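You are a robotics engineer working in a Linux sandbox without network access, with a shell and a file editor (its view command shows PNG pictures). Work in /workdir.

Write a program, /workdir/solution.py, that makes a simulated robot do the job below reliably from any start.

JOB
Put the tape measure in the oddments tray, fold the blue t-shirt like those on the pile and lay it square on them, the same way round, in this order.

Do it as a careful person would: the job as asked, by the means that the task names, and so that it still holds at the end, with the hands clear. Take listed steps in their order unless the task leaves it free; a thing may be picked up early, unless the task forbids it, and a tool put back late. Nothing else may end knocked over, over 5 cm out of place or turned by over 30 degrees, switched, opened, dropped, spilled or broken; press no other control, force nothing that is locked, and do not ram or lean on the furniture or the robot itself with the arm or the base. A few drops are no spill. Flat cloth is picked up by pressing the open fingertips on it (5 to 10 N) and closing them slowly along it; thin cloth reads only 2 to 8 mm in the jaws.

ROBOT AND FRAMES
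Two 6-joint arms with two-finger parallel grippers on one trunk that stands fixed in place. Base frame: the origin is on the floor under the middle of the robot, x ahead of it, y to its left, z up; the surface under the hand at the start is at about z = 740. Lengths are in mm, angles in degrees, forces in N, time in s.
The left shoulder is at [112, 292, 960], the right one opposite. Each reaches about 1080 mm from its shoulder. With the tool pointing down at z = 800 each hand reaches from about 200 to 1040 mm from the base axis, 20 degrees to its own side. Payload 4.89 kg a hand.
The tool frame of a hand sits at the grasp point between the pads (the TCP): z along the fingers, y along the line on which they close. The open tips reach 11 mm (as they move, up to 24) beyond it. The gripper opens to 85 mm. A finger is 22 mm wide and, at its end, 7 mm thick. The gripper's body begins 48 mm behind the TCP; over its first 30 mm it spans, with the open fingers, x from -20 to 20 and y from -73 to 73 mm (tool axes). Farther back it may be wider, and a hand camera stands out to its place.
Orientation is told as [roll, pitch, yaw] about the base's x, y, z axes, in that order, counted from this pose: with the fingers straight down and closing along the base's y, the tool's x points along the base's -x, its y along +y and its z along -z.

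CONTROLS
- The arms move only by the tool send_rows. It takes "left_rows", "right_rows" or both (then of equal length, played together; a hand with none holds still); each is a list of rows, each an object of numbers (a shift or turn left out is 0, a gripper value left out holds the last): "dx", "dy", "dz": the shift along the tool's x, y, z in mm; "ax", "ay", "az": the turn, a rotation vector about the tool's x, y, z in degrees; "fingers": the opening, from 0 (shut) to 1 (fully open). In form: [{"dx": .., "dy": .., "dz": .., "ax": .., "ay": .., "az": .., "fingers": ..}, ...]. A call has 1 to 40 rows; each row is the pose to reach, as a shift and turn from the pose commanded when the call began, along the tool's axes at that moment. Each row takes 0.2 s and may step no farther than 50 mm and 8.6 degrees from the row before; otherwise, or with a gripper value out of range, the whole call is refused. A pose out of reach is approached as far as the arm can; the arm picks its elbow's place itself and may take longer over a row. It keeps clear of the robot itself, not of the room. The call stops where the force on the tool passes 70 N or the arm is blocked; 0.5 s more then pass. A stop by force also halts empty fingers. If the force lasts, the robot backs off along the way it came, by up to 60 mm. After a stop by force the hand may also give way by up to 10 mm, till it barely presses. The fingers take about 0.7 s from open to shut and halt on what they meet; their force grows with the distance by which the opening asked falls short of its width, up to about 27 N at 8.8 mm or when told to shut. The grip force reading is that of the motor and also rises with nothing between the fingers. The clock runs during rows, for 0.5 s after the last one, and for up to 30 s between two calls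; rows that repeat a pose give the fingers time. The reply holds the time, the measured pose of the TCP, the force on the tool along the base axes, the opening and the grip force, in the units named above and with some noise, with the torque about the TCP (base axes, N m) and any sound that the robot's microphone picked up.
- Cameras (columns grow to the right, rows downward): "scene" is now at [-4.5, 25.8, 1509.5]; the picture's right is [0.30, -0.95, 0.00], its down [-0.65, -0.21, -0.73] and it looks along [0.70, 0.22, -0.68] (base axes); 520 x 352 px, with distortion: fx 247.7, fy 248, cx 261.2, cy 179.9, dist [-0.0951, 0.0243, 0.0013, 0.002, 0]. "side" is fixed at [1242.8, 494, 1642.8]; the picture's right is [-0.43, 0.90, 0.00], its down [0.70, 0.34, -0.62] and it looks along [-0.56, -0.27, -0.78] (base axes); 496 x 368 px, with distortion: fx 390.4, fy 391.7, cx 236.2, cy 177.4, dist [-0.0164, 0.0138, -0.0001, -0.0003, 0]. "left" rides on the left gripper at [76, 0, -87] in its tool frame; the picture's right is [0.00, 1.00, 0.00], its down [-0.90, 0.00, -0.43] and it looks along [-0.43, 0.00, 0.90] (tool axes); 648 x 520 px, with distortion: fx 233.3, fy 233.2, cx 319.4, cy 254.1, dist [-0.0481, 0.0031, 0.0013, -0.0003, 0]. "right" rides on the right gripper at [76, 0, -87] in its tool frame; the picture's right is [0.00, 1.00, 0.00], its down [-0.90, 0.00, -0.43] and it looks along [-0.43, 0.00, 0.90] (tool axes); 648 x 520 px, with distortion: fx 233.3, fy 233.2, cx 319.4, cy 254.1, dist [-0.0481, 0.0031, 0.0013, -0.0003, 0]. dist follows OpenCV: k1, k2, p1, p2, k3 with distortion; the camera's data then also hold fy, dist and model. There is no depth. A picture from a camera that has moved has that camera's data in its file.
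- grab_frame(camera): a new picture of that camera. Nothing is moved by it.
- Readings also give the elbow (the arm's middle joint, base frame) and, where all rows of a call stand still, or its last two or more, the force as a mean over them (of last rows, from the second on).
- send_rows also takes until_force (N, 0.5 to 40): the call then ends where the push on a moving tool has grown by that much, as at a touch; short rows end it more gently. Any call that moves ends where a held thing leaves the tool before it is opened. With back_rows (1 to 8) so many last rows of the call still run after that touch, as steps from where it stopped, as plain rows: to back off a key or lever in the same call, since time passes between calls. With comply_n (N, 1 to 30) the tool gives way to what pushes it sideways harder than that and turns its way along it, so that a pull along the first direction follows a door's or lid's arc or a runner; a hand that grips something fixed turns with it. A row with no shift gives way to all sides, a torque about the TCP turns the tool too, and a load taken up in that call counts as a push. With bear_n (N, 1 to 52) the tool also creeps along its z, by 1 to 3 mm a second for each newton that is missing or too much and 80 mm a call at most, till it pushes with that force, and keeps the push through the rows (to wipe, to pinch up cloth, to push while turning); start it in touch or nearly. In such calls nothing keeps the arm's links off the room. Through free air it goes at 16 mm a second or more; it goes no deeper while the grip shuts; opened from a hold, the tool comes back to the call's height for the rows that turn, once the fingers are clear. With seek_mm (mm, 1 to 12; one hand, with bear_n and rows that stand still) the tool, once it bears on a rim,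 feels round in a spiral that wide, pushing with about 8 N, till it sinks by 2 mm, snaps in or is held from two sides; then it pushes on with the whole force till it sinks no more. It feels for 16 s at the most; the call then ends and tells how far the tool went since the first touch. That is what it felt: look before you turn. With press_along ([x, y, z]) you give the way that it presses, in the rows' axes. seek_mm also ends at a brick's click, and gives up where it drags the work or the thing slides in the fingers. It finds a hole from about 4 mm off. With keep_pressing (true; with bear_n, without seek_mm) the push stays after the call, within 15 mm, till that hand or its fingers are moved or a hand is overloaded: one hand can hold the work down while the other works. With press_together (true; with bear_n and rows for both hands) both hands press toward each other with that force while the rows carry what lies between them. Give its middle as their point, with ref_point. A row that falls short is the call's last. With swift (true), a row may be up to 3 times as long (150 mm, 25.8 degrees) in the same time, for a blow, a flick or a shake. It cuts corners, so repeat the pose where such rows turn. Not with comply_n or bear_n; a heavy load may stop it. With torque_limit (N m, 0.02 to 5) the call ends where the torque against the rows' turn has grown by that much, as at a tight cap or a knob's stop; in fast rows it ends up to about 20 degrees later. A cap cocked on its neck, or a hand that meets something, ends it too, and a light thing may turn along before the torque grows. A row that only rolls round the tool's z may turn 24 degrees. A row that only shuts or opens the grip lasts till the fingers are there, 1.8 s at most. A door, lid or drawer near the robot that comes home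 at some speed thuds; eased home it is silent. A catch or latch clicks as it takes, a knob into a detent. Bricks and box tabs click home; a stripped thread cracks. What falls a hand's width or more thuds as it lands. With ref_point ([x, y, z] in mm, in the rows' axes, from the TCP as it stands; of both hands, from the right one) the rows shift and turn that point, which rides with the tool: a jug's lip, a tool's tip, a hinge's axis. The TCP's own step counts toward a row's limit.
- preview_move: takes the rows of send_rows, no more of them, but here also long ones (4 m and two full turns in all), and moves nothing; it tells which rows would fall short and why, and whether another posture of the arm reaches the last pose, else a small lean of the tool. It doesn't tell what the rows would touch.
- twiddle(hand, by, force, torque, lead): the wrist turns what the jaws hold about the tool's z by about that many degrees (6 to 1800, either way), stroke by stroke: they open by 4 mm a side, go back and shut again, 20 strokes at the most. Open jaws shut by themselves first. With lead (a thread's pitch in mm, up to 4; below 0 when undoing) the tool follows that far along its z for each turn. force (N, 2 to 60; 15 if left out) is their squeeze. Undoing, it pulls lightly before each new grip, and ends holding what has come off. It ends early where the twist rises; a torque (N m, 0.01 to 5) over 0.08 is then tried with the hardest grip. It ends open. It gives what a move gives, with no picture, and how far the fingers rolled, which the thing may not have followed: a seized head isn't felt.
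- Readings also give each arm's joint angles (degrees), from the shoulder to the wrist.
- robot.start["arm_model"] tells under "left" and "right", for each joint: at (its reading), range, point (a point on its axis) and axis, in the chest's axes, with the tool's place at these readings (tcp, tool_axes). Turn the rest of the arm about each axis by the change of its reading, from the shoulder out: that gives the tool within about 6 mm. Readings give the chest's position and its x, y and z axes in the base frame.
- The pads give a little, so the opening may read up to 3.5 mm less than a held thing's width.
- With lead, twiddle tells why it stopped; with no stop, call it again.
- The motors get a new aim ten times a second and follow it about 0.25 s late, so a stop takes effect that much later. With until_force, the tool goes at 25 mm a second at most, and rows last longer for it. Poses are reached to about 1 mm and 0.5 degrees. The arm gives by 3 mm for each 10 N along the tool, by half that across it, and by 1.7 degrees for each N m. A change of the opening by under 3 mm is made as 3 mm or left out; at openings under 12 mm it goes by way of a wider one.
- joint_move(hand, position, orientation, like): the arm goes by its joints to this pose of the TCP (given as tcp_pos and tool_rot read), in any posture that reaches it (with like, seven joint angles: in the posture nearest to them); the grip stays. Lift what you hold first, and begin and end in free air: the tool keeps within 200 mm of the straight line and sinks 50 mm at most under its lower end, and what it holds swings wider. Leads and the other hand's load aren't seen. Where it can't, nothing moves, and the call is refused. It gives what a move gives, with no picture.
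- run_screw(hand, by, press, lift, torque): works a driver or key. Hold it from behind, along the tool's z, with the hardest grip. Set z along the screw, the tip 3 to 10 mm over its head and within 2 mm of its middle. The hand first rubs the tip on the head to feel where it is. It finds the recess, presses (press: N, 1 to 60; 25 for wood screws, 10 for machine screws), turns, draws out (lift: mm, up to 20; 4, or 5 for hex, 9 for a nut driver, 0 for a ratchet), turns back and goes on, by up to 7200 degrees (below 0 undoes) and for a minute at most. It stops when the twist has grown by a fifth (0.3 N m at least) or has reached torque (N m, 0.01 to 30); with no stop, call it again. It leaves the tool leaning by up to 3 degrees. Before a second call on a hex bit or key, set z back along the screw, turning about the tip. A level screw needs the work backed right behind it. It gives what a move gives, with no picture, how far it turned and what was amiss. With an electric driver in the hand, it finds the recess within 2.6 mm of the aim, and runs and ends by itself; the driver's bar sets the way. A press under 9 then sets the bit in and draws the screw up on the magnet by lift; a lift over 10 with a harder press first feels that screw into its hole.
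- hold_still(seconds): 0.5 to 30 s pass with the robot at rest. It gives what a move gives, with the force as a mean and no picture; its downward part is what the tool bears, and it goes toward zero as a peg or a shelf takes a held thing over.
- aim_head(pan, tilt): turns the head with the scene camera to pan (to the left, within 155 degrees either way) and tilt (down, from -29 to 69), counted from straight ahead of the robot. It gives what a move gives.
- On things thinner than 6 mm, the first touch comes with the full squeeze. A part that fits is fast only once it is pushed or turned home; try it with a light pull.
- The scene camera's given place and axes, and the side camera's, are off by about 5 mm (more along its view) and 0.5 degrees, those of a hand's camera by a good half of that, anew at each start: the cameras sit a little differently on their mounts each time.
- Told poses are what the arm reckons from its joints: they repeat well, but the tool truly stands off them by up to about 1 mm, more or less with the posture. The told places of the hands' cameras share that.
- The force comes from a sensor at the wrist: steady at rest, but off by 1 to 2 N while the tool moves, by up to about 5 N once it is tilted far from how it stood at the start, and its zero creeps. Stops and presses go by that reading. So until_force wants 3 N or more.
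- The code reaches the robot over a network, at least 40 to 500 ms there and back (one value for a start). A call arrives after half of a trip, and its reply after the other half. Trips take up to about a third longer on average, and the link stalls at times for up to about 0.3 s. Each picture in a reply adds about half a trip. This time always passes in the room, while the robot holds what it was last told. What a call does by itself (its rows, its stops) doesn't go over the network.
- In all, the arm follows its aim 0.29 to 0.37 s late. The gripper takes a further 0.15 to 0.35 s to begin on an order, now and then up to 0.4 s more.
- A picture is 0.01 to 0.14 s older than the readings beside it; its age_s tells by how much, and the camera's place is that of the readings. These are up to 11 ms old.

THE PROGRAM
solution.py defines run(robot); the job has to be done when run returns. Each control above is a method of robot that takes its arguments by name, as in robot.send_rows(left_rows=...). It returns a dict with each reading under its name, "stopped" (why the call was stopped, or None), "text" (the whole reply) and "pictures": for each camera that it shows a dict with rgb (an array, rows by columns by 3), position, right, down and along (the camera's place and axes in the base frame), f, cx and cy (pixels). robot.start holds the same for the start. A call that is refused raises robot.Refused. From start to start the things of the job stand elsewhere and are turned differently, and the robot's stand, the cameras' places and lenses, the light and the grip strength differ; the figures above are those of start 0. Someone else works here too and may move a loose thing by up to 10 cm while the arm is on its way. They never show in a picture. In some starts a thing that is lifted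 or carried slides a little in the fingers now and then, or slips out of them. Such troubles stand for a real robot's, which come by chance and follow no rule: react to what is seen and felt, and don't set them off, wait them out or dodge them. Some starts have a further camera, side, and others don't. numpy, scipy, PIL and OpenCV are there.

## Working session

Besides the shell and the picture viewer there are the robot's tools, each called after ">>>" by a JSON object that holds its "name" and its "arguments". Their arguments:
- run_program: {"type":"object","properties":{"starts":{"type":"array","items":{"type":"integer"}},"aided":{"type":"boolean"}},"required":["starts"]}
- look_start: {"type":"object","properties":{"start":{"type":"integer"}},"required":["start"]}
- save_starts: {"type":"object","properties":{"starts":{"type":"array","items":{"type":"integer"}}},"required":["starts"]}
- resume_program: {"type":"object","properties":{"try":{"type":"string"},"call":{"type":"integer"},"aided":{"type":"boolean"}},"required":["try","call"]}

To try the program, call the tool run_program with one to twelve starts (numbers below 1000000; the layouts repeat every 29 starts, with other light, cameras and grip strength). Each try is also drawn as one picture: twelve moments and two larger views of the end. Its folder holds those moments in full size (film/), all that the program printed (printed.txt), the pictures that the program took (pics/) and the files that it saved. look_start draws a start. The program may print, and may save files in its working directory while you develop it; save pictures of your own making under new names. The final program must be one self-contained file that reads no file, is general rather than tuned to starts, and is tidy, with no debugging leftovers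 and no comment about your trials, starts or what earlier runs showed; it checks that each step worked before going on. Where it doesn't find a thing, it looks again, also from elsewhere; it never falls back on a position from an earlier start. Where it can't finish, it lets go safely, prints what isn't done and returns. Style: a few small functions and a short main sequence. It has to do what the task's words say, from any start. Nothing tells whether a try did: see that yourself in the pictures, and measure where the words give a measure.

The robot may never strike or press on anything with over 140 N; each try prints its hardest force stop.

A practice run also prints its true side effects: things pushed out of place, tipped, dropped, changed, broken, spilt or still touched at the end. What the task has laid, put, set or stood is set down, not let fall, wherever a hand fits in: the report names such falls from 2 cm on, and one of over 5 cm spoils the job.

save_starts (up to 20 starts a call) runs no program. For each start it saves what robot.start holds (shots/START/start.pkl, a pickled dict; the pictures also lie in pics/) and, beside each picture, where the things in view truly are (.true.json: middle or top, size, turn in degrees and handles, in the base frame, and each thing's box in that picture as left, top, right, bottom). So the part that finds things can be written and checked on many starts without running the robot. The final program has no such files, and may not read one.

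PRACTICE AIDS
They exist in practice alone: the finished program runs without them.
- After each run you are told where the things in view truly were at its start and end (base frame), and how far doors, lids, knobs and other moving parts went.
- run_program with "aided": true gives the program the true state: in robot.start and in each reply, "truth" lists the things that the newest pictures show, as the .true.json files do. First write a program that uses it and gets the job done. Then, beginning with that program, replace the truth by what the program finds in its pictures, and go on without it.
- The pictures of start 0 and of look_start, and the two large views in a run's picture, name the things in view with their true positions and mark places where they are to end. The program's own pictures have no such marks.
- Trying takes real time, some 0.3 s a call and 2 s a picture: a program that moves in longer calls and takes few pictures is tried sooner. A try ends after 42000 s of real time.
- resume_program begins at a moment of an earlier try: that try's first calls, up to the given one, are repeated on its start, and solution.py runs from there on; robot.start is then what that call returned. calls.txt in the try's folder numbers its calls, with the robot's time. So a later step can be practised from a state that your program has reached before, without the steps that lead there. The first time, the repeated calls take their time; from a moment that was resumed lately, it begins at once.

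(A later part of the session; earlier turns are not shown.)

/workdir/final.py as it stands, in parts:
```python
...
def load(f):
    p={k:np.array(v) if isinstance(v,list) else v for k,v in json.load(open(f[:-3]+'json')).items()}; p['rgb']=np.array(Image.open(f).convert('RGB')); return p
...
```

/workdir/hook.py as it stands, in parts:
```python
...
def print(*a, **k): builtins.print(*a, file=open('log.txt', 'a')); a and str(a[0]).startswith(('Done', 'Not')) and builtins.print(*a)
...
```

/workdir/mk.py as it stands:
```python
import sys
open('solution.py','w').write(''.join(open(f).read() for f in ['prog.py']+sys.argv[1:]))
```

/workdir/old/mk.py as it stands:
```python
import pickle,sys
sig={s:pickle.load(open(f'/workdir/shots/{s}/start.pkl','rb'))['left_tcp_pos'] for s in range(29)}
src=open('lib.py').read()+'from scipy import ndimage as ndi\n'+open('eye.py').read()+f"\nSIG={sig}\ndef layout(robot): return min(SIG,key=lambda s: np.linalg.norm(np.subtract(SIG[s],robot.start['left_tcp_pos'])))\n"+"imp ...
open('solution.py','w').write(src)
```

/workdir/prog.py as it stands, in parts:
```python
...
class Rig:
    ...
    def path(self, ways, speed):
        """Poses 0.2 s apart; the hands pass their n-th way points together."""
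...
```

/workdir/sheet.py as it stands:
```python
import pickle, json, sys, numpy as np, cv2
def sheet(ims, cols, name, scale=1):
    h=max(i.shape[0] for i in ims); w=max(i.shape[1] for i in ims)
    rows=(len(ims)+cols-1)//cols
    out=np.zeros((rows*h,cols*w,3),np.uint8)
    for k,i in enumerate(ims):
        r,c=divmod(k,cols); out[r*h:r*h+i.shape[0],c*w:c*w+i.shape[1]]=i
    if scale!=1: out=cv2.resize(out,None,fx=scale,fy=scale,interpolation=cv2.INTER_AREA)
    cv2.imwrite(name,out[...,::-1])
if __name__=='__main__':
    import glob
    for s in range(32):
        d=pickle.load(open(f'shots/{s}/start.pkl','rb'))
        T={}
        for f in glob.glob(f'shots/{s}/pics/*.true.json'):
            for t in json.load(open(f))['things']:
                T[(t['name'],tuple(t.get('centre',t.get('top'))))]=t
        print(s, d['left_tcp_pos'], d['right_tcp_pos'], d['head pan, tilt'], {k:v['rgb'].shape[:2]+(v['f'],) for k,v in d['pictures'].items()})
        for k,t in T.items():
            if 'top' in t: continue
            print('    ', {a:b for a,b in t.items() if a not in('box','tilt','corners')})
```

```bash
cd /workdir; cat > tmp9.py <<'E'
import sys,pickle,glob,os
for s in sys.argv[1:]:
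    fs=sorted(glob.glob(f'runs/022_start{s}/*.pkl'),key=os.path.getmtime)
    order=['left1_left','right1_right','a','b','c','d','e','f','g','h','k','l','m']
    for n in order:
        f=f'runs/022_start{s}/{n}.pkl'
        if not os.path.exists(f): continue
        T=pickle.load(open(f,'rb')).get('truth') or []
        print(s,n,[(t['name'][:22],t.get('middle') or t.get('top'),t.get('turn')) for t in T if 'shirt' in t['name'] and t['name']!='blue works t-shirt'])
E
python3 tmp9.py 2032 2267; ls runs/022_start2032 | head -50; python3 - <<'E'
import pickle
T=pickle.load(open('/workdir/runs/022_start2032/m.pkl','rb'))['truth']
for t in T: print(t)
E
```

```text
2032 a []
2032 b [('folded works t-shirt', None, None), ('folded works t-shirt', None, None)]
2032 c [('folded works t-shirt', None, None), ('folded works t-shirt', None, None)]
2032 d [('folded works t-shirt', None, None), ('folded works t-shirt', None, None)]
2032 e [('folded works t-shirt', None, None), ('folded works t-shirt', None, None)]
2032 f [('folded works t-shirt', None, None), ('folded works t-shirt', None, None)]
2032 g []
2032 h [('folded works t-shirt', None, None), ('folded works t-shirt', None, None)]
2032 k [('folded works t-shirt', None, None), ('folded works t-shirt', None, None)]
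2032 l [('folded works t-shirt', None, None), ('folded works t-shirt', None, None)]
2032 m [('folded works t-shirt', None, None), ('folded works t-shirt', None, None)]
2267 a []
2267 b [('folded works t-shirt', None, None), ('folded works t-shirt', None, None)]
2267 c [('folded works t-shirt', None, None), ('folded works t-shirt', None, None)]
2267 d []
2267 e [('folded works t-shirt', None, None), ('folded works t-shirt', None, None)]
2267 f [('folded works t-shirt', None, None), ('folded works t-shirt', None, None)]
2267 g []
2267 h [('folded works t-shirt', None, None), ('folded works t-shirt', None, None)]
2267 k [('folded works t-shirt', None, None), ('folded works t-shirt', None, None)]
2267 l [('folded works t-shirt', None, None), ('folded works t-shirt', None, None)]
2267 m [('folded works t-shirt', None, None), ('folded works t-shirt', None, None)]
a.pkl
b.pkl
bring_to_tray1_left.pkl
c.pkl
calls.txt
d.pkl
e.pkl
f.pkl
film
film.png
g.pkl
h.pkl
hem_grips1_left.pkl
hem_grips1_right.pkl
inspect1_right.pkl
k.pkl
l.pkl
log.txt
m.pkl
pics
printed.txt
side_grips1_left.pkl
side_grips1_right.pkl
solution.py
survey1_left.pkl
survey1_right.pkl
survey2_left.pkl
survey2_right.pkl
survey3_left.pkl
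survey3_right.pkl
take_tape1_left.pkl
take_tape2_left.pkl
waist_grips1_left.pkl
{'name': 'tape measure', 'centre': [700.0, 744.0, 755.0], 'size': [54.0, 54.0, 22.0], 'yaw': -59.0, 'tilt': 0, 'foot_top_z': [744.0, 766.0]}
{'name': 'oddments tray', 'top': [700.0, 740.0, 744.0], 'size': [88.0, 88.0], 'yaw': -90.0}
{'name': 'blue works t-shirt', 'centre': [859.0, -84.0, 790.0], 'corners': [[1032.0, -213.0, 787.0], [1016.0, 64.0, 785.0], [694.0, 37.0, 805.0], [709.0, -225.0, 799.0]], 'top_z': 816.0, 'own_corners': [[1025.0, 0.0, 781.0], [1002.0, -95.0, 780.0], [921.0, -75.0, 780.0], [887.0, -102.0, 796.0]], 'lies_open': 0.28, 'neck': [1032.0, -72.0, 782.0]}
{'name': 'folded works t-shirt', 'centre': [855.0, -81.0, 769.0], 'size': [286.0, 372.0, 20.0], 'yaw': -88.0, 'tilt': 0, 'foot_top_z': [760.0, 779.0]}
{'name': 'folded works t-shirt', 'centre': [878.0, -87.0, 749.0], 'size': [286.0, 372.0, 20.0], 'yaw': -89.0, 'tilt': 0, 'foot_top_z': [736.0, 762.0]}
```

```bash
cd /workdir; cat > tmp9.py <<'E'
import sys,pickle,glob,os
run=sys.argv[1]
for s in sys.argv[2:]:
    order=['survey1_right','survey2_right','survey3_right','b','c','d','e','side_grips1_right','f','g','h','k','l','m']
    for n in order:
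        f=f'runs/{run}_start{s}/{n}.pkl'
        if not os.path.exists(f): continue
        T=pickle.load(open(f,'rb')).get('truth') or []
        print(s,n,[(t['centre'],t['yaw'],t['tilt']) for t in T if t['name']=='folded works t-shirt'])
E
python3 tmp9.py 022 2032 2267; for s in 2032 2063 2101 2143 2174 2189 2215 2234 2267 2307 2340 2358; do echo == $s; grep -E "^jaws_(spread|double|stack)_pinch|^(spread|double|stack)_pinch2" runs/022_start$s/log.txt | sed -E 's/ l \[[^]]*\] lean [0-9]+ F\[[^]]*\]/ L/; s/ r \[[^]]*\] lean [0-9]+ F\[[^]]*\]/ R/; s/t=[0-9.]+//' | tr '\n' ';' | sed 's/jaws_//g; s/_pinch//g; s/gap //g; s/  */ /g'; echo; done
```

```text
2032 survey1_right [([874.0, -82.0, 769.0], -86.0, 0), ([879.0, -86.0, 749.0], -89.0, 0)]
2032 survey2_right [([874.0, -82.0, 769.0], -86.0, 0), ([879.0, -86.0, 749.0], -89.0, 0)]
2032 survey3_right [([874.0, -82.0, 769.0], -86.0, 0), ([879.0, -86.0, 749.0], -89.0, 0)]
2032 b [([879.0, -86.0, 749.0], -89.0, 0), ([874.0, -82.0, 769.0], -86.0, 0)]
2032 c [([874.0, -82.0, 769.0], -86.0, 0), ([879.0, -86.0, 749.0], -89.0, 0)]
2032 d [([874.0, -82.0, 769.0], -86.0, 0), ([879.0, -86.0, 749.0], -89.0, 0)]
2032 e [([855.0, -81.0, 769.0], -88.0, 0), ([878.0, -86.0, 749.0], -89.0, 0)]
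2032 side_grips1_right [([855.0, -81.0, 769.0], -88.0, 0), ([878.0, -86.0, 749.0], -89.0, 0)]
2032 f [([855.0, -82.0, 769.0], -88.0, 0), ([878.0, -87.0, 749.0], -89.0, 0)]
2032 g []
2032 h [([855.0, -82.0, 769.0], -88.0, 0), ([878.0, -87.0, 749.0], -89.0, 0)]
2032 k [([855.0, -81.0, 769.0], -88.0, 0), ([878.0, -87.0, 749.0], -89.0, 0)]
2032 l [([855.0, -81.0, 769.0], -88.0, 0), ([878.0, -87.0, 749.0], -89.0, 0)]
2032 m [([855.0, -81.0, 769.0], -88.0, 0), ([878.0, -87.0, 749.0], -89.0, 0)]
2267 survey1_right [([818.0, -153.0, 769.0], -90.0, 0), ([824.0, -162.0, 749.0], -92.0, 0)]
2267 survey2_right [([818.0, -153.0, 769.0], -90.0, 0), ([824.0, -162.0, 749.0], -92.0, 0)]
2267 b [([824.0, -162.0, 749.0], -92.0, 0), ([818.0, -153.0, 769.0], -90.0, 0)]
2267 c [([818.0, -153.0, 769.0], -90.0, 0), ([824.0, -162.0, 749.0], -92.0, 0)]
2267 d []
2267 e [([815.0, -153.0, 769.0], -90.0, 0), ([824.0, -162.0, 749.0], -92.0, 0)]
2267 side_grips1_right [([815.0, -153.0, 769.0], -90.0, 0), ([824.0, -162.0, 749.0], -92.0, 0)]
2267 f [([815.0, -153.0, 769.0], -90.0, 0), ([824.0, -162.0, 749.0], -92.0, 0)]
2267 g []
2267 h [([815.0, -153.0, 769.0], -90.0, 0), ([824.0, -162.0, 749.0], -92.0, 0)]
2267 k [([815.0, -153.0, 769.0], -90.0, 0), ([824.0, -162.0, 749.0], -92.0, 0)]
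2267 l [([815.0, -153.0, 769.0], -90.0, 0), ([824.0, -162.0, 749.0], -92.0, 0)]
2267 m [([815.0, -153.0, 769.0], -90.0, 0), ([824.0, -162.0, 749.0], -92.0, 0)]
== 2032
spread1 L 4.0@22.8 | R 4.0@20.7;spread2 L 4.0@22.4 | R 4.0@20.5;double1 L 4.0@23.3 | R 6.5@4.8;double2 L 4.0@23.0 | R 9.7@0.0;double3 L 4.0@23.3 | R 3.6@23.2;double2 L 4.0@22.8 | R 3.6@22.9;stack1 L 4.3@6.1 | R 7.2@10.6;stack2 L 8.3@0.2 | R 7.2@10.8;stack3 L 4.3@8.4 | R 7.2@11.5;stack4 L 6.8@0.4 | R 7.2@11.0;stack5 L 3.2@21.6 | R 7.2@11.4;stack2 L 3.2@22.0 | R 6.8@9.8;
== 2063
spread1 L 4.1@30.7 | R 4.9@4.5;spread2 L 4.1@30.4 | R 7.5@0.2;spread3 L 4.1@30.7 | R 3.5@25.1;spread2 L 3.5@30.7 | R 3.5@25.2;double1 L 4.9@6.4 | R 6.4@5.5;double2 L 8.1@1.8 | R 6.4@4.2;double3 L 3.5@23.1 | R 6.4@3.9;double4 L 3.5@23.2 | R 9.3@2.1;double5 L 3.5@22.7 | R 3.5@30.3;double2 L 3.5@23.3 | R 3.5@30.8;stack1 L 4.3@31.2 | R 7.5@15.2;stack2 L 4.3@30.5 | R 7.2@13.8;
== 2101
spread1 L 5.0@4.4 | R 2.9@30.6;spread2 L 7.9@0.7 | R 2.9@30.3;spread3 L 4.0@22.7 | R 2.9@31.3;spread2 L 4.0@23.3 | R 2.9@30.9;double1 L 4.0@10.4 | R 7.2@16.6;double2 L 4.0@9.5 | R 7.2@16.1;stack1 L 6.8@3.5 | R 7.2@19.9;stack2 L 10.4@0.0 | R 7.2@19.9;stack3 L 3.2@31.2 | R 7.2@19.7;stack2 L 3.2@30.4 | R 7.2@19.0;
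== 2143
spread1 L 4.8@4.8 | R 3.0@32.7;spread2 L 7.8@0.0 | R 3.0@32.6;spread3 L 3.7@26.8 | R 3.0@33.0;spread2 L 3.7@26.4 | R 3.0@32.5;double1 L 4.4@7.3 | R 3.3@32.7;double2 L 7.8@3.4 | R 3.3@32.7;double3 L 3.3@31.9 | R 3.3@32.8;double2 L 3.3@32.7 | R 3.3@32.7;stack1 L 6.3@5.1 | R 10.4@29.9;stack2 L 10.0@0.1 | R 10.4@29.6;stack3 L 4.1@13.2 | R 10.4@29.6;stack2 L 4.1@12.4 | R 10.4@29.7;
== 2174
spread1 L 4.8@5.5 | R 4.0@35.1;spread2 L 8.0@0.1 | R 4.0@34.6;spread3 L 3.6@27.7 | R 4.0@34.8;spread2 L 3.6@27.7 | R 4.0@35.1;double1 L 3.6@24.3 | R 4.0@11.9;double2 L 3.6@24.0 | R 3.6@12.2;stack1 L 6.0@10.1 | R 6.0@24.5;stack2 L 4.8@34.9 | R 6.0@24.1;
== 2189
spread1 L 4.8@3.7 | R 3.6@12.1;spread2 L 8.1@0.1 | R 3.6@11.4;spread3 L 3.6@29.3 | R 3.6@11.6;spread2 L 3.6@29.3 | R 3.6@11.2;double1 L 3.9@37.3 | R 3.9@12.5;double2 L 3.9@38.0 | R 3.6@12.3;stack1 L 3.1@4.8 | R 7.6@22.2;stack2 L 6.4@0.0 | R 7.6@22.3;stack3 L 2.5@34.0 | R 7.6@22.0;stack2 L 2.0@34.3 | R 7.3@21.7;
== 2215
spread1 L 3.9@23.5 | R 2.3@23.8;spread2 L 3.9@23.9 | R 2.3@24.1;double1 L 3.6@24.0 | R 4.7@5.7;double2 L 3.6@23.9 | R 7.3@1.2;double3 L 3.6@24.1 | R 3.6@22.0;double2 L 3.6@24.1 | R 3.6@21.8;stack1 L 3.9@3.8 | R 7.3@10.4;stack2 L 7.3@0.1 | R 7.3@11.1;stack3 L 2.3@23.3 | R 7.3@10.8;stack2 L 2.3@23.5 | R 6.8@10.7;
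== 2234
spread1 L 4.6@24.2 | R 5.7@2.3;spread2 L 4.6@23.6 | R 8.7@0.1;spread3 L 4.6@24.0 | R 4.2@15.6;spread2 L 4.6@24.3 | R 4.2@14.9;double1 L 3.4@24.2 | R 3.4@23.9;double2 L 3.4@23.6 | R 3.4@23.3;stack1 L 6.8@11.8 | R 8.4@24.2;stack2 L 6.5@11.7 | R 8.4@23.3;
== 2267
spread1 L 4.8@7.3 | R 4.4@25.3;spread2 L 7.6@0.3 | R 4.0@25.6;spread3 L 4.0@23.8 | R 4.0@25.2;spread2 L 4.0@23.6 | R 4.0@25.1;double1 L 3.6@27.8 | R 4.0@27.7;double2 L 3.6@27.9 | R 4.0@27.4;stack1 L 7.2@6.3 | R 6.4@20.5;stack2 L 10.4@0.3 | R 6.4@21.0;stack3 L 4.0@27.5 | R 6.4@20.3;stack2 L 4.0@27.7 | R 6.4@20.5;
== 2307
spread1 L 5.9@3.2 | R 3.2@26.9;spread2 L 9.2@0.0 | R 3.2@26.3;spread3 L 3.5@26.7 | R 3.2@26.5;spread2 L 3.5@26.7 | R 3.2@26.6;double1 L 4.1@7.6 | R 4.1@6.6;double2 L 8.1@0.0 | R 6.5@1.0;double3 L 3.5@27.2 | R 3.5@27.0;double2 L 3.5@27.0 | R 3.2@26.8;stack1 L 6.5@5.6 | R 8.4@24.1;stack2 L 10.5@0.3 | R 8.4@23.9;stack3 L 4.3@26.8 | R 8.4@24.1;stack2 L 4.3@27.0 | R 8.1@23.3;
== 2340
spread1 L 4.4@7.1 | R 6.0@2.8;spread2 L 6.9@0.2 | R 9.9@0.1;spread3 L 3.7@29.0 | R 3.9@29.0;spread2 L 3.7@29.4 | R 3.9@28.6;double1 L 3.9@10.4 | R 3.9@7.7;double2 L 3.9@10.2 | R 6.4@0.3;double3 L 3.9@10.6 | R 3.2@29.0;double2 L 3.9@10.6 | R 3.2@29.4;stack1 L 4.4@28.5 | R 7.6@16.1;stack2 L 4.4@28.7 | R 7.1@15.0;
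== 2358
spread1 L 3.6@34.6 | R 3.9@34.8;spread2 L 3.6@34.7 | R 3.9@34.5;double1 L 3.6@34.9 | R 3.9@13.4;double2 L 3.6@34.6 | R 3.9@13.5;stack1 L 6.8@3.6 | R 6.8@23.7;stack2 L 9.1@0.8 | R 6.8@23.6;stack3 L 3.6@34.9 | R 6.8@23.6;stack2 L 3.6@34.9 | R 6.8@23.3;
```

```bash
cd /workdir; cat > tmp10.py <<'E'
import sys,pickle,glob,os,numpy as np
PILES=pickle.load(open('piles.pkl','rb'))
for d in sorted(glob.glob('runs/0*')):
    s=int(d.split('start')[1].split('_')[0])
    out=[]
    for n in 'elm':
        f=f'{d}/{n}.pkl'
        if not os.path.exists(f): continue
        try: T=pickle.load(open(f,'rb')).get('truth') or []
        except Exception as e: continue
        P=[t for t in T if t['name']=='folded works t-shirt']
        if not P: continue
        t=max(P,key=lambda t:t['centre'][2])
        out.append((n,np.round(np.array(t['centre'][:2])-PILES[s%29][0][:2]).tolist()))
    if out and max(np.abs(o[1]).max() for o in out)>1: print(d,out)
    elif out: print(d[5:],end=' ')
E
python3 tmp10.py
```

```text
006_start0 006_start1 006_start11 006_start14 006_start18 006_start2 006_start3 006_start4 006_start5 006_start7 runs/006_start9 [('l', [12.0, 12.0]), ('m', [15.0, 9.0])]
007_start0 007_start1 runs/007_start10 [('e', [5.0, -6.0]), ('m', [5.0, -6.0])]
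runs/007_start11 [('e', [0.0, -3.0]), ('m', [0.0, -3.0])]
007_start14 runs/007_start18 [('e', [5.0, -9.0]), ('m', [5.0, -9.0])]
007_start2 runs/007_start23 [('e', [1.0, -2.0]), ('m', [1.0, -2.0])]
007_start4 007_start5 007_start7 007_start9 008_start0 008_start1 008_start10 008_start11 008_start14 008_start18 008_start2 008_start23 008_start4 008_start5 runs/008_start7 [('e', [-3.0, 1.0]), ('m', [-3.0, 1.0])]
008_start9 009_start0 009_start1 009_start10 009_start11 009_start14 009_start18 009_start2 009_start23 009_start4 009_start7 runs/009_start9 [('e', [0.0, 0.0]), ('m', [-1.0, -2.0])]
010_start14 010_start19 010_start2 010_start20 010_start9 012_start58 012_start60 runs/012_start64 [('e', [-1.0, -4.0]), ('m', [-1.0, -4.0])]
012_start67 runs/012_start70 [('e', [0.0, 0.0]), ('m', [-1.0, -3.0])]
012_start74 012_start76 012_start80 runs/012_start85 [('e', [0.0, 5.0]), ('m', [0.0, 0.0])]
013_start101 013_start103 013_start106 013_start107 013_start109 runs/013_start114 [('e', [0.0, 5.0]), ('m', [0.0, 5.0])]
013_start87 013_start92 013_start95 013_start96 013_start97 018_start116 018_start118 018_start120 018_start124 018_start125 018_start126 018_start127 018_start129 018_start130 018_start134 018_start135 runs/018_start143 [('e', [0.0, 5.0]), ('l', [0.0, 5.0]), ('m', [0.0, 5.0])]
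runs/022_start2032 [('e', [-19.0, 1.0]), ('l', [-19.0, 1.0]), ('m', [-19.0, 1.0])]
022_start2063 022_start2101 022_start2143 runs/022_start2174 [('e', [7.0, 7.0]), ('l', [7.0, 7.0]), ('m', [7.0, 7.0])]
022_start2189 022_start2215 022_start2234 runs/022_start2267 [('e', [-3.0, 0.0]), ('l', [-3.0, 0.0]), ('m', [-3.0, 0.0])]
022_start2307 022_start2340 022_start2358 
```

```bash
cd /workdir; cat pics.py; python3 pics.py 022 d,e,side_grips1_right 3 1.0 2032 2267; ls runs/022_start2032/film; grep -n "" runs/022_start2032/calls.txt | sed -n 40,75p | cut -c1-150
```

```text
import pickle,numpy as np,os,sys,cv2
from lib import *
from sheet import sheet
run=sys.argv[1]; names=sys.argv[2].split(','); cols=int(sys.argv[3]); scale=float(sys.argv[4]); ims=[]
for s in sys.argv[5:]:
    for n in names:
        top=n.startswith('^'); f=f'runs/{run}_start{s}/{n.lstrip("^")}.pkl'
        if not os.path.exists(f): im=np.zeros((10,10,3),np.uint8)
        else:
            p=pickle.load(open(f,'rb')); kw=dict(x=(550,1150),y=(-350,750),mm=1.8)
            if n.startswith('^^'): kw=dict(x=(580,1180),y=(-400,200),mm=1.25)
            im=grid(topview(p,775 if n.startswith('^^') else 748,**kw),**kw) if top else p['rgb'].copy()
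            cv2.putText(im,f'{s} {n}',(40,20),0,.6,(255,255,0),2)
        ims.append(im)
sheet(ims,cols,'v/t.png',scale)
00_0s.png
01_11s.png
02_29s.png
03_42s.png
04_55s.png
05_76s.png
06_94s.png
07_112s.png
08_129s.png
09_146s.png
10_177s.png
11_194s.png
40:40 76.2 s grab_frame
41:41 77.8 s send_rows
42:42 80.5 s send_rows
43:43 83.9 s send_rows
44:44 84.0 s grab_frame
45:45 88.1 s send_rows
46:46 94.5 s send_rows
47:47 96.5 s send_rows
48:48 98.5 s send_rows
49:49 100.1 s send_rows
50:50 100.2 s grab_frame
51:51 105.8 s send_rows
52:52 105.9 s grab_frame
53:53 110.5 s send_rows
54:54 112.0 s send_rows
55:55 113.6 s send_rows
56:56 113.7 s grab_frame
57:57 117.3 s send_rows
58:58 117.4 s grab_frame
59:59 117.5 s grab_frame
60:60 119.9 s send_rows
61:61 122.3 s send_rows
62:62 128.7 s send_rows
63:63 131.3 s send_rows
64:64 137.1 s send_rows
65:65 138.7 s send_rows
66:66 140.4 s send_rows
67:67 142.0 s send_rows
68:68 142.1 s grab_frame
69:69 146.3 s send_rows
70:70 146.4 s grab_frame
71:71 149.5 s send_rows
72:72 149.6 s grab_frame
73:73 153.2 s send_rows
74:74 153.3 s grab_frame
75:75 154.9 s send_rows
```

View /workdir/v/t.png

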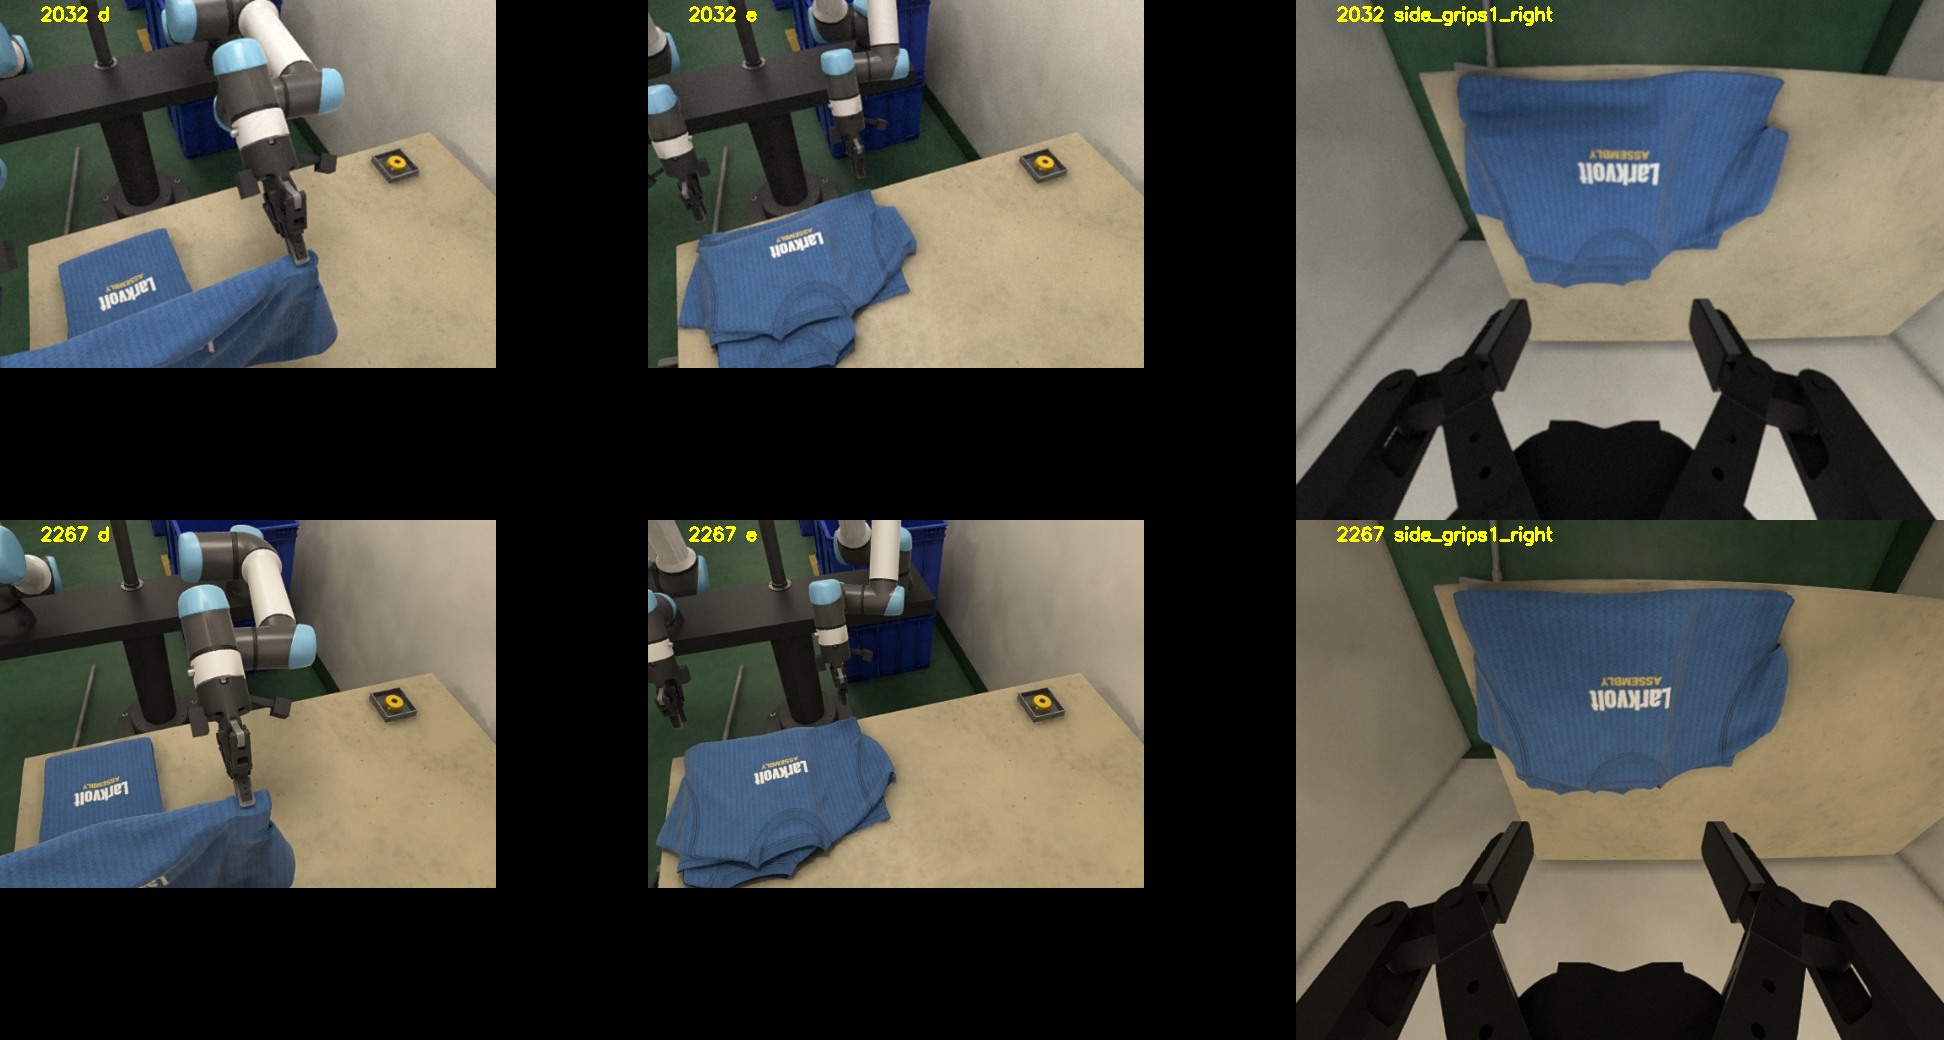

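```bash
cd /workdir; cp prog.py old/prog022.py; python3 mk.py; cmp prog.py solution.py && echo same; grep -nE "open\(|pickle|truth|import " solution.py
```

```text
same
7:from collections import namedtuple
9:import cv2
10:import numpy as np
11:from scipy import ndimage as ndi
12:from scipy.spatial.transform import Rotation, Slerp
```

>>> {"name": "run_program", "arguments": {"starts": [3000,3001,3002,3003,3004,3005,3006,3007,3008,3009,3010,3011], "aided": false}}

```text
start 3000: the program ran to its end; ended at 186 s after 86 calls; force stops 0; side effects: none; picture: runs/023_start3000/film.png
truly, at the start (base frame, mm): tape measure middle [818.0, -146.0, 790.0], turned -143.0 degrees; oddments tray top [750.0, 690.0, 744.0], turned -90.0 degrees; blue works t-shirt middle [910.0, 331.0, 759.0], its own corners (two of the hem, then the upper outer ends) [[827.0, 610.0, 742.0], [787.0, 141.0, 742.0], [1022.0, 316.0, 775.0], [1024.0, 305.0, 769.0]], the middle of its top edge [673.0, 281.0, 757.0], 34% lying open; oddments tray middle [750.0, 690.0, 752.0], turned -90.0 degrees; folded works t-shirt middle [858.0, -152.0, 769.0], turned -92.0 degrees
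truly, at the end (base frame, mm): tape measure middle [751.0, 694.0, 755.0], turned -58.0 degrees; oddments tray top [750.0, 690.0, 744.0], turned -90.0 degrees; blue works t-shirt middle [845.0, -144.0, 792.0], its own corners (two of the hem, then the upper outer ends) [[972.0, -85.0, 781.0], [1000.0, -156.0, 781.0], [907.0, -142.0, 780.0], [877.0, -180.0, 791.0]], the middle of its top edge [1017.0, -166.0, 781.0], 27% lying open; folded works t-shirt middle [858.0, -152.0, 769.0], turned -92.0 degrees; folded works t-shirt middle [863.0, -163.0, 749.0], turned -95.0 degrees
Done: the tape measure is in the tray and the t-shirt lies folded on the pile.

start 3001: the program ran to its end; ended at 187 s after 66 calls; force stops 0; side effects: none; picture: runs/023_start3001/film.png
truly, at the start (base frame, mm): tape measure middle [832.0, -36.0, 790.0], turned -148.0 degrees; oddments tray top [700.0, 740.0, 744.0], turned -90.0 degrees; blue works t-shirt middle [925.0, 337.0, 759.0], its own corners (two of the hem, then the upper outer ends) [[852.0, 619.0, 742.0], [795.0, 151.0, 742.0], [1036.0, 318.0, 775.0], [1038.0, 307.0, 769.0]], the middle of its top edge [686.0, 296.0, 757.0], 34% lying open; folded works t-shirt middle [870.0, -45.0, 769.0], turned -97.0 degrees; folded works t-shirt middle [874.0, -58.0, 749.0], turned -99.0 degrees
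truly, at the end (base frame, mm): tape measure middle [698.0, 746.0, 755.0], turned -72.0 degrees; oddments tray top [700.0, 740.0, 744.0], turned -90.0 degrees; blue works t-shirt middle [852.0, -44.0, 791.0], its own corners (two of the hem, then the upper outer ends) [[1028.0, 39.0, 781.0], [988.0, -83.0, 781.0], [914.0, -31.0, 780.0], [902.0, -78.0, 793.0]], the middle of its top edge [1026.0, -65.0, 781.0], 29% lying open; folded works t-shirt middle [870.0, -45.0, 769.0], turned -97.0 degrees; folded works t-shirt middle [874.0, -58.0, 749.0], turned -99.0 degrees
Done: the tape measure is in the tray and the t-shirt lies folded on the pile.

start 3002: the program ran to its end; ended at 159 s after 64 calls; force stops 0; side effects: none; picture: runs/023_start3002/film.png
truly, at the start (base frame, mm): tape measure middle [807.0, -100.0, 790.0], turned -141.0 degrees; oddments tray top [700.0, 690.0, 744.0], turned -90.0 degrees; blue works t-shirt middle [912.0, 333.0, 759.0], its own corners (two of the hem, then the upper outer ends) [[825.0, 611.0, 742.0], [792.0, 141.0, 742.0], [1024.0, 321.0, 775.0], [1026.0, 309.0, 769.0]], the middle of its top edge [676.0, 280.0, 757.0], 34% lying open
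truly, at the end (base frame, mm): tape measure middle [701.0, 693.0, 755.0], turned -61.0 degrees; oddments tray top [700.0, 690.0, 744.0], turned -90.0 degrees; blue works t-shirt middle [827.0, -109.0, 790.0], its own corners (two of the hem, then the upper outer ends) [[994.0, -33.0, 781.0], [967.0, -129.0, 781.0], [892.0, -69.0, 780.0], [858.0, -132.0, 789.0]], the middle of its top edge [1003.0, -104.0, 781.0], 29% lying open; folded works t-shirt middle [846.0, -105.0, 769.0], turned -90.0 degrees; folded works t-shirt middle [852.0, -114.0, 749.0], turned -93.0 degrees
Done: the tape measure is in the tray and the t-shirt lies folded on the pile.

start 3003: the program ran to its end; ended at 173 s after 68 calls; force stops 0; side effects: none; picture: runs/023_start3003/film.png
truly, at the start (base frame, mm): tape measure middle [850.0, -192.0, 790.0], turned -135.0 degrees; oddments tray top [750.0, 640.0, 744.0], turned -90.0 degrees; blue works t-shirt middle [912.0, 243.0, 759.0], its own corners (two of the hem, then the upper outer ends) [[821.0, 519.0, 742.0], [795.0, 49.0, 742.0], [1025.0, 231.0, 775.0], [1027.0, 220.0, 769.0]], the middle of its top edge [677.0, 186.0, 757.0], 35% lying open
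truly, at the end (base frame, mm): tape measure middle [751.0, 640.0, 755.0], turned -52.0 degrees; oddments tray top [750.0, 640.0, 744.0], turned -90.0 degrees; blue works t-shirt middle [875.0, -197.0, 790.0], its own corners (two of the hem, then the upper outer ends) [[1021.0, -116.0, 781.0], [1030.0, -219.0, 781.0], [942.0, -166.0, 780.0], [896.0, -202.0, 792.0]], the middle of its top edge [1051.0, -169.0, 781.0], 29% lying open; folded works t-shirt middle [890.0, -192.0, 769.0], turned -84.0 degrees; folded works t-shirt middle [895.0, -194.0, 749.0], turned -86.0 degrees
Done: the tape measure is in the tray and the t-shirt lies folded on the pile.

start 3004: the program ran to its end; ended at 161 s after 64 calls; force stops 0; side effects: none; picture: runs/023_start3004/film.png
truly, at the start (base frame, mm): tape measure middle [857.0, -140.0, 790.0], turned -137.0 degrees; oddments tray top [750.0, 690.0, 744.0], turned -90.0 degrees; blue works t-shirt middle [966.0, 293.0, 759.0], its own corners (two of the hem, then the upper outer ends) [[854.0, 562.0, 742.0], [864.0, 91.0, 742.0], [1079.0, 290.0, 775.0], [1082.0, 279.0, 769.0]], the middle of its top edge [736.0, 218.0, 757.0], 34% lying open; oddments tray middle [750.0, 690.0, 752.0], turned -90.0 degrees
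truly, at the end (base frame, mm): tape measure middle [750.0, 694.0, 755.0], turned -57.0 degrees; oddments tray top [750.0, 690.0, 744.0], turned -90.0 degrees; blue works t-shirt middle [877.0, -139.0, 790.0], its own corners (two of the hem, then the upper outer ends) [[1036.0, -38.0, 781.0], [1024.0, -156.0, 781.0], [944.0, -104.0, 780.0], [905.0, -166.0, 789.0]], the middle of its top edge [1052.0, -125.0, 781.0], 29% lying open; folded works t-shirt middle [897.0, -142.0, 769.0], turned -86.0 degrees; folded works t-shirt middle [902.0, -146.0, 749.0], turned -89.0 degrees
Done: the tape measure is in the tray and the t-shirt lies folded on the pile.

start 3005: the program ran to its end; ended at 81 s after 52 calls; force stops 0; side effects: none; picture: runs/023_start3005/film.png
truly, at the start (base frame, mm): tape measure middle [792.0, -153.0, 790.0], turned -150.0 degrees; oddments tray top [700.0, 640.0, 744.0], turned -90.0 degrees; blue works t-shirt middle [857.0, 220.0, 759.0], its own corners (two of the hem, then the upper outer ends) [[744.0, 489.0, 742.0], [756.0, 18.0, 742.0], [971.0, 218.0, 775.0], [974.0, 207.0, 769.0]], the middle of its top edge [628.0, 144.0, 757.0], 34% lying open; folded works t-shirt middle [830.0, -164.0, 769.0], turned -99.0 degrees; folded works t-shirt middle [833.0, -174.0, 749.0], turned -101.0 degrees; oddments tray middle [700.0, 640.0, 752.0], turned -90.0 degrees
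truly, at the end (base frame, mm): tape measure middle [700.0, 646.0, 755.0], turned -59.0 degrees; oddments tray top [700.0, 640.0, 744.0], turned -90.0 degrees; blue works t-shirt middle [857.0, 220.0, 759.0], its own corners (two of the hem, then the upper outer ends) [[744.0, 489.0, 742.0], [757.0, 19.0, 745.0], [971.0, 218.0, 775.0], [974.0, 207.0, 769.0]], the middle of its top edge [628.0, 144.0, 757.0], 34% lying open; oddments tray middle [700.0, 640.0, 752.0], turned -90.0 degrees; folded works t-shirt middle [830.0, -164.0, 769.0], turned -99.0 degrees; folded works t-shirt middle [833.0, -174.0, 749.0], turned -101.0 degrees
Not done: fold the t-shirt and lay it square on the pile (the hem could not be picked up).

start 3006: the program ran to its end; ended at 168 s after 66 calls; force stops 0; side effects: none; picture: runs/023_start3006/film.png
truly, at the start (base frame, mm): tape measure middle [791.0, -56.0, 790.0], turned -145.0 degrees; oddments tray top [700.0, 740.0, 744.0], turned -90.0 degrees; blue works t-shirt middle [957.0, 347.0, 759.0], its own corners (two of the hem, then the upper outer ends) [[814.0, 601.0, 742.0], [880.0, 134.0, 742.0], [1070.0, 358.0, 775.0], [1074.0, 347.0, 769.0]], the middle of its top edge [738.0, 246.0, 757.0], 34% lying open; folded works t-shirt middle [830.0, -63.0, 769.0], turned -93.0 degrees; folded works t-shirt middle [835.0, -76.0, 749.0], turned -96.0 degrees; oddments tray middle [700.0, 740.0, 752.0], turned -90.0 degrees
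truly, at the end (base frame, mm): tape measure middle [701.0, 744.0, 755.0], turned -66.0 degrees; oddments tray top [700.0, 740.0, 744.0], turned -90.0 degrees; blue works t-shirt middle [812.0, -60.0, 792.0], its own corners (two of the hem, then the upper outer ends) [[975.0, -24.0, 781.0], [963.0, -82.0, 781.0], [868.0, -72.0, 780.0], [831.0, -88.0, 792.0]], the middle of its top edge [981.0, -88.0, 797.0], 27% lying open; folded works t-shirt middle [830.0, -63.0, 769.0], turned -93.0 degrees; folded works t-shirt middle [835.0, -76.0, 749.0], turned -96.0 degrees
Done: the tape measure is in the tray and the t-shirt lies folded on the pile.

start 3007: the program ran to its end; ended at 179 s after 64 calls; force stops 0; side effects: none; picture: runs/023_start3007/film.png
truly, at the start (base frame, mm): tape measure middle [882.0, -158.0, 790.0], turned -129.0 degrees; oddments tray top [750.0, 640.0, 744.0], turned -90.0 degrees; blue works t-shirt middle [896.0, 221.0, 759.0], its own corners (two of the hem, then the upper outer ends) [[808.0, 499.0, 742.0], [776.0, 29.0, 742.0], [1008.0, 209.0, 775.0], [1010.0, 198.0, 769.0]], the middle of its top edge [660.0, 167.0, 757.0], 34% lying open; oddments tray middle [750.0, 640.0, 752.0], turned -90.0 degrees
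truly, at the end (base frame, mm): tape measure middle [748.0, 646.0, 755.0], turned -48.0 degrees; oddments tray top [750.0, 640.0, 744.0], turned -90.0 degrees; blue works t-shirt middle [907.0, -166.0, 790.0], its own corners (two of the hem, then the upper outer ends) [[1048.0, -95.0, 781.0], [1072.0, -181.0, 781.0], [960.0, -132.0, 780.0], [948.0, -189.0, 784.0]], the middle of its top edge [1077.0, -115.0, 781.0], 29% lying open; folded works t-shirt middle [922.0, -154.0, 769.0], turned -77.0 degrees; folded works t-shirt middle [927.0, -156.0, 749.0], turned -80.0 degrees
Done: the tape measure is in the tray and the t-shirt lies folded on the pile.

start 3008: the program ran to its end; ended at 163 s after 66 calls; force stops 0; side effects: none; picture: runs/023_start3008/film.png
truly, at the start (base frame, mm): tape measure middle [845.0, -134.0, 790.0], turned -144.0 degrees; oddments tray top [700.0, 640.0, 744.0], turned -90.0 degrees; blue works t-shirt middle [862.0, 255.0, 759.0], its own corners (two of the hem, then the upper outer ends) [[756.0, 527.0, 742.0], [756.0, 55.0, 742.0], [976.0, 250.0, 775.0], [978.0, 239.0, 769.0]], the middle of its top edge [631.0, 186.0, 757.0], 34% lying open; folded works t-shirt middle [885.0, -141.0, 769.0], turned -93.0 degrees; oddments tray middle [700.0, 640.0, 752.0], turned -90.0 degrees; folded works t-shirt middle [890.0, -152.0, 749.0], turned -95.0 degrees
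truly, at the end (base frame, mm): tape measure middle [700.0, 644.0, 755.0], turned -59.0 degrees; oddments tray top [700.0, 640.0, 744.0], turned -90.0 degrees; blue works t-shirt middle [881.0, -144.0, 791.0], its own corners (two of the hem, then the upper outer ends) [[1032.0, -93.0, 781.0], [1046.0, -180.0, 780.0], [969.0, -144.0, 780.0], [903.0, -178.0, 800.0]], the middle of its top edge [1047.0, -149.0, 783.0], 28% lying open; folded works t-shirt middle [885.0, -141.0, 769.0], turned -93.0 degrees; folded works t-shirt middle [890.0, -152.0, 749.0], turned -95.0 degrees
Done: the tape measure is in the tray and the t-shirt lies folded on the pile.

start 3009: the program ran to its end; ended at 164 s after 66 calls; force stops 0; side effects: none; picture: runs/023_start3009/film.png
truly, at the start (base frame, mm): tape measure middle [862.0, -181.0, 790.0], turned -129.0 degrees; oddments tray top [750.0, 640.0, 744.0], turned -90.0 degrees; blue works t-shirt middle [951.0, 287.0, 759.0], its own corners (two of the hem, then the upper outer ends) [[836.0, 555.0, 742.0], [851.0, 84.0, 742.0], [1064.0, 286.0, 775.0], [1067.0, 275.0, 769.0]], the middle of its top edge [721.0, 210.0, 757.0], 34% lying open
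truly, at the end (base frame, mm): tape measure middle [751.0, 643.0, 755.0], turned -47.0 degrees; oddments tray top [750.0, 640.0, 744.0], turned -90.0 degrees; blue works t-shirt middle [882.0, -178.0, 791.0], its own corners (two of the hem, then the upper outer ends) [[1029.0, -79.0, 781.0], [1033.0, -177.0, 781.0], [941.0, -136.0, 780.0], [927.0, -211.0, 789.0]], the middle of its top edge [1055.0, -144.0, 781.0], 28% lying open; folded works t-shirt middle [902.0, -177.0, 769.0], turned -78.0 degrees; folded works t-shirt middle [907.0, -179.0, 749.0], turned -80.0 degrees
Done: the tape measure is in the tray and the t-shirt lies folded on the pile.

start 3010: the program ran to its end; ended at 156 s after 64 calls; force stops 0; side effects: none; picture: runs/023_start3010/film.png
truly, at the start (base frame, mm): tape measure middle [761.0, -100.0, 790.0], turned -141.0 degrees; oddments tray top [700.0, 690.0, 744.0], turned -90.0 degrees; blue works t-shirt middle [928.0, 293.0, 759.0], its own corners (two of the hem, then the upper outer ends) [[852.0, 575.0, 742.0], [801.0, 106.0, 742.0], [1040.0, 276.0, 775.0], [1042.0, 265.0, 769.0]], the middle of its top edge [690.0, 249.0, 757.0], 34% lying open; folded works t-shirt middle [801.0, -105.0, 769.0], turned -90.0 degrees; folded works t-shirt middle [807.0, -114.0, 749.0], turned -93.0 degrees; oddments tray middle [700.0, 690.0, 752.0], turned -90.0 degrees
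truly, at the end (base frame, mm): tape measure middle [701.0, 695.0, 755.0], turned -59.0 degrees; oddments tray top [700.0, 690.0, 744.0], turned -90.0 degrees; blue works t-shirt middle [783.0, -108.0, 790.0], its own corners (two of the hem, then the upper outer ends) [[950.0, -28.0, 781.0], [932.0, -141.0, 781.0], [854.0, -83.0, 780.0], [815.0, -96.0, 797.0]], the middle of its top edge [960.0, -105.0, 781.0], 28% lying open; folded works t-shirt middle [801.0, -105.0, 769.0], turned -90.0 degrees; folded works t-shirt middle [807.0, -114.0, 749.0], turned -93.0 degrees
Done: the tape measure is in the tray and the t-shirt lies folded on the pile.

start 3011: the program ran to its end; ended at 173 s after 70 calls; force stops 0; side effects: none; picture: runs/023_start3011/film.png
truly, at the start (base frame, mm): tape measure middle [873.0, -100.0, 790.0], turned -143.0 degrees; oddments tray top [700.0, 690.0, 744.0], turned -90.0 degrees; blue works t-shirt middle [868.0, 315.0, 759.0], its own corners (two of the hem, then the upper outer ends) [[788.0, 596.0, 742.0], [743.0, 127.0, 742.0], [980.0, 300.0, 775.0], [982.0, 289.0, 769.0]], the middle of its top edge [630.0, 268.0, 757.0], 35% lying open; oddments tray middle [700.0, 690.0, 752.0], turned -90.0 degrees
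truly, at the end (base frame, mm): tape measure middle [702.0, 690.0, 755.0], turned -65.0 degrees; oddments tray top [700.0, 690.0, 744.0], turned -90.0 degrees; blue works t-shirt middle [890.0, -109.0, 790.0], its own corners (two of the hem, then the upper outer ends) [[1062.0, 1.0, 781.0], [1030.0, -126.0, 780.0], [955.0, -82.0, 780.0], [937.0, -137.0, 792.0]], the middle of its top edge [1065.0, -112.0, 781.0], 28% lying open; folded works t-shirt middle [912.0, -106.0, 769.0], turned -92.0 degrees; folded works t-shirt middle [918.0, -117.0, 749.0], turned -94.0 degrees
Done: the tape measure is in the tray and the t-shirt lies folded on the pile.
```

```bash
cd /workdir; cat runs/023_start3005/calls.txt | tr '\n' ';'; ls runs/023_start3005/pics/*.png | xargs -n1 basename | tr '\n' ' '; echo; python3 final.py 023 3000 3001 3002 3003 3004 3006 3007 3008 3009 3010 3011
```

```text
1 2.2 s send_rows;2 2.4 s grab_frame;3 2.6 s grab_frame;4 5.4 s send_rows;5 9.3 s send_rows;6 9.4 s grab_frame;7 11.3 s send_rows;8 13.4 s send_rows;9 15.5 s send_rows;10 18.2 s send_rows;11 19.9 s send_rows;12 22.9 s send_rows;13 23.0 s grab_frame;14 23.2 s grab_frame;15 26.2 s send_rows;16 29.6 s send_rows;17 29.7 s grab_frame;18 31.5 s send_rows;19 35.2 s send_rows;20 37.3 s send_rows;21 41.2 s send_rows;22 41.3 s grab_frame;23 43.5 s send_rows;24 46.0 s send_rows;25 47.3 s send_rows;26 49.0 s send_rows;27 51.8 s send_rows;28 51.9 s grab_frame;29 52.1 s grab_frame;30 55.4 s send_rows;31 55.5 s grab_frame;32 55.8 s grab_frame;33 58.7 s send_rows;34 58.8 s grab_frame;35 59.0 s grab_frame;36 62.4 s send_rows;37 62.6 s grab_frame;38 62.9 s grab_frame;39 65.7 s send_rows;40 65.9 s grab_frame;41 66.1 s grab_frame;42 69.3 s send_rows;43 69.5 s grab_frame;44 69.8 s grab_frame;45 72.7 s send_rows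;46 72.8 s grab_frame;47 73.0 s grab_frame;48 76.3 s send_rows;49 76.5 s grab_frame;50 76.8 s grab_frame;51 78.6 s send_rows;52 80.6 s send_rows;000_left.png 000_right.png 000_scene.png 000_side.png 002_left.png 003_right.png 007_left.png 016_left.png 017_right.png 022_left.png 029_left.png 036_left.png 037_right.png 040_left.png 041_right.png 043_left.png 044_right.png 047_left.png 048_right.png 050_left.png 051_right.png 054_left.png 055_right.png 057_left.png 058_right.png 061_left.png 062_right.png 
3000 left(near,mid,far)   13    9    6 | right    6    5    7 | far end(l,neck,r)    3   -2   14 | width +5
3001 left(near,mid,far)    5    5   13 | right    3   -3   -3 | far end(l,neck,r)    4   -3    2 | width +16
3002 left(near,mid,far)    7    5    3 | right   -1  -12   -8 | far end(l,neck,r)    8   -3    3 | width +12
3003 left(near,mid,far)   10    4    2 | right    5   -8  -12 | far end(l,neck,r)    6    3   12 | width +20
3004 left(near,mid,far)   15   10    9 | right    5   -4   -6 | far end(l,neck,r)   12   -2    0 | width +19
3006 left(near,mid,far)   10    4   -1 | right    5    1    9 | far end(l,neck,r)   -3    0    3 | width +0
3007 left(near,mid,far)    2    0   -2 | right   -9  -14  -12 | far end(l,neck,r)    9    2   12 | width +9
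3008 left(near,mid,far)    4    3    2 | right    5   -5   -1 | far end(l,neck,r)   -2    8   27 | width +4
3009 left(near,mid,far)   10    5    5 | right    7   -2   -5 | far end(l,neck,r)    6   -2    5 | width +10
3010 left(near,mid,far)    4    3    6 | right    0   -7   -6 | far end(l,neck,r)    1   -2    8 | width +12
3011 left(near,mid,far)    5    3    8 | right   -2   -5   -3 | far end(l,neck,r)    2   -5   -1 | width +11
mean [ 8.  5.  5.  2. -5. -4.  4. -1.  8. 11.]
std [4. 3. 4. 5. 5. 7. 5. 4. 8. 6.]
```

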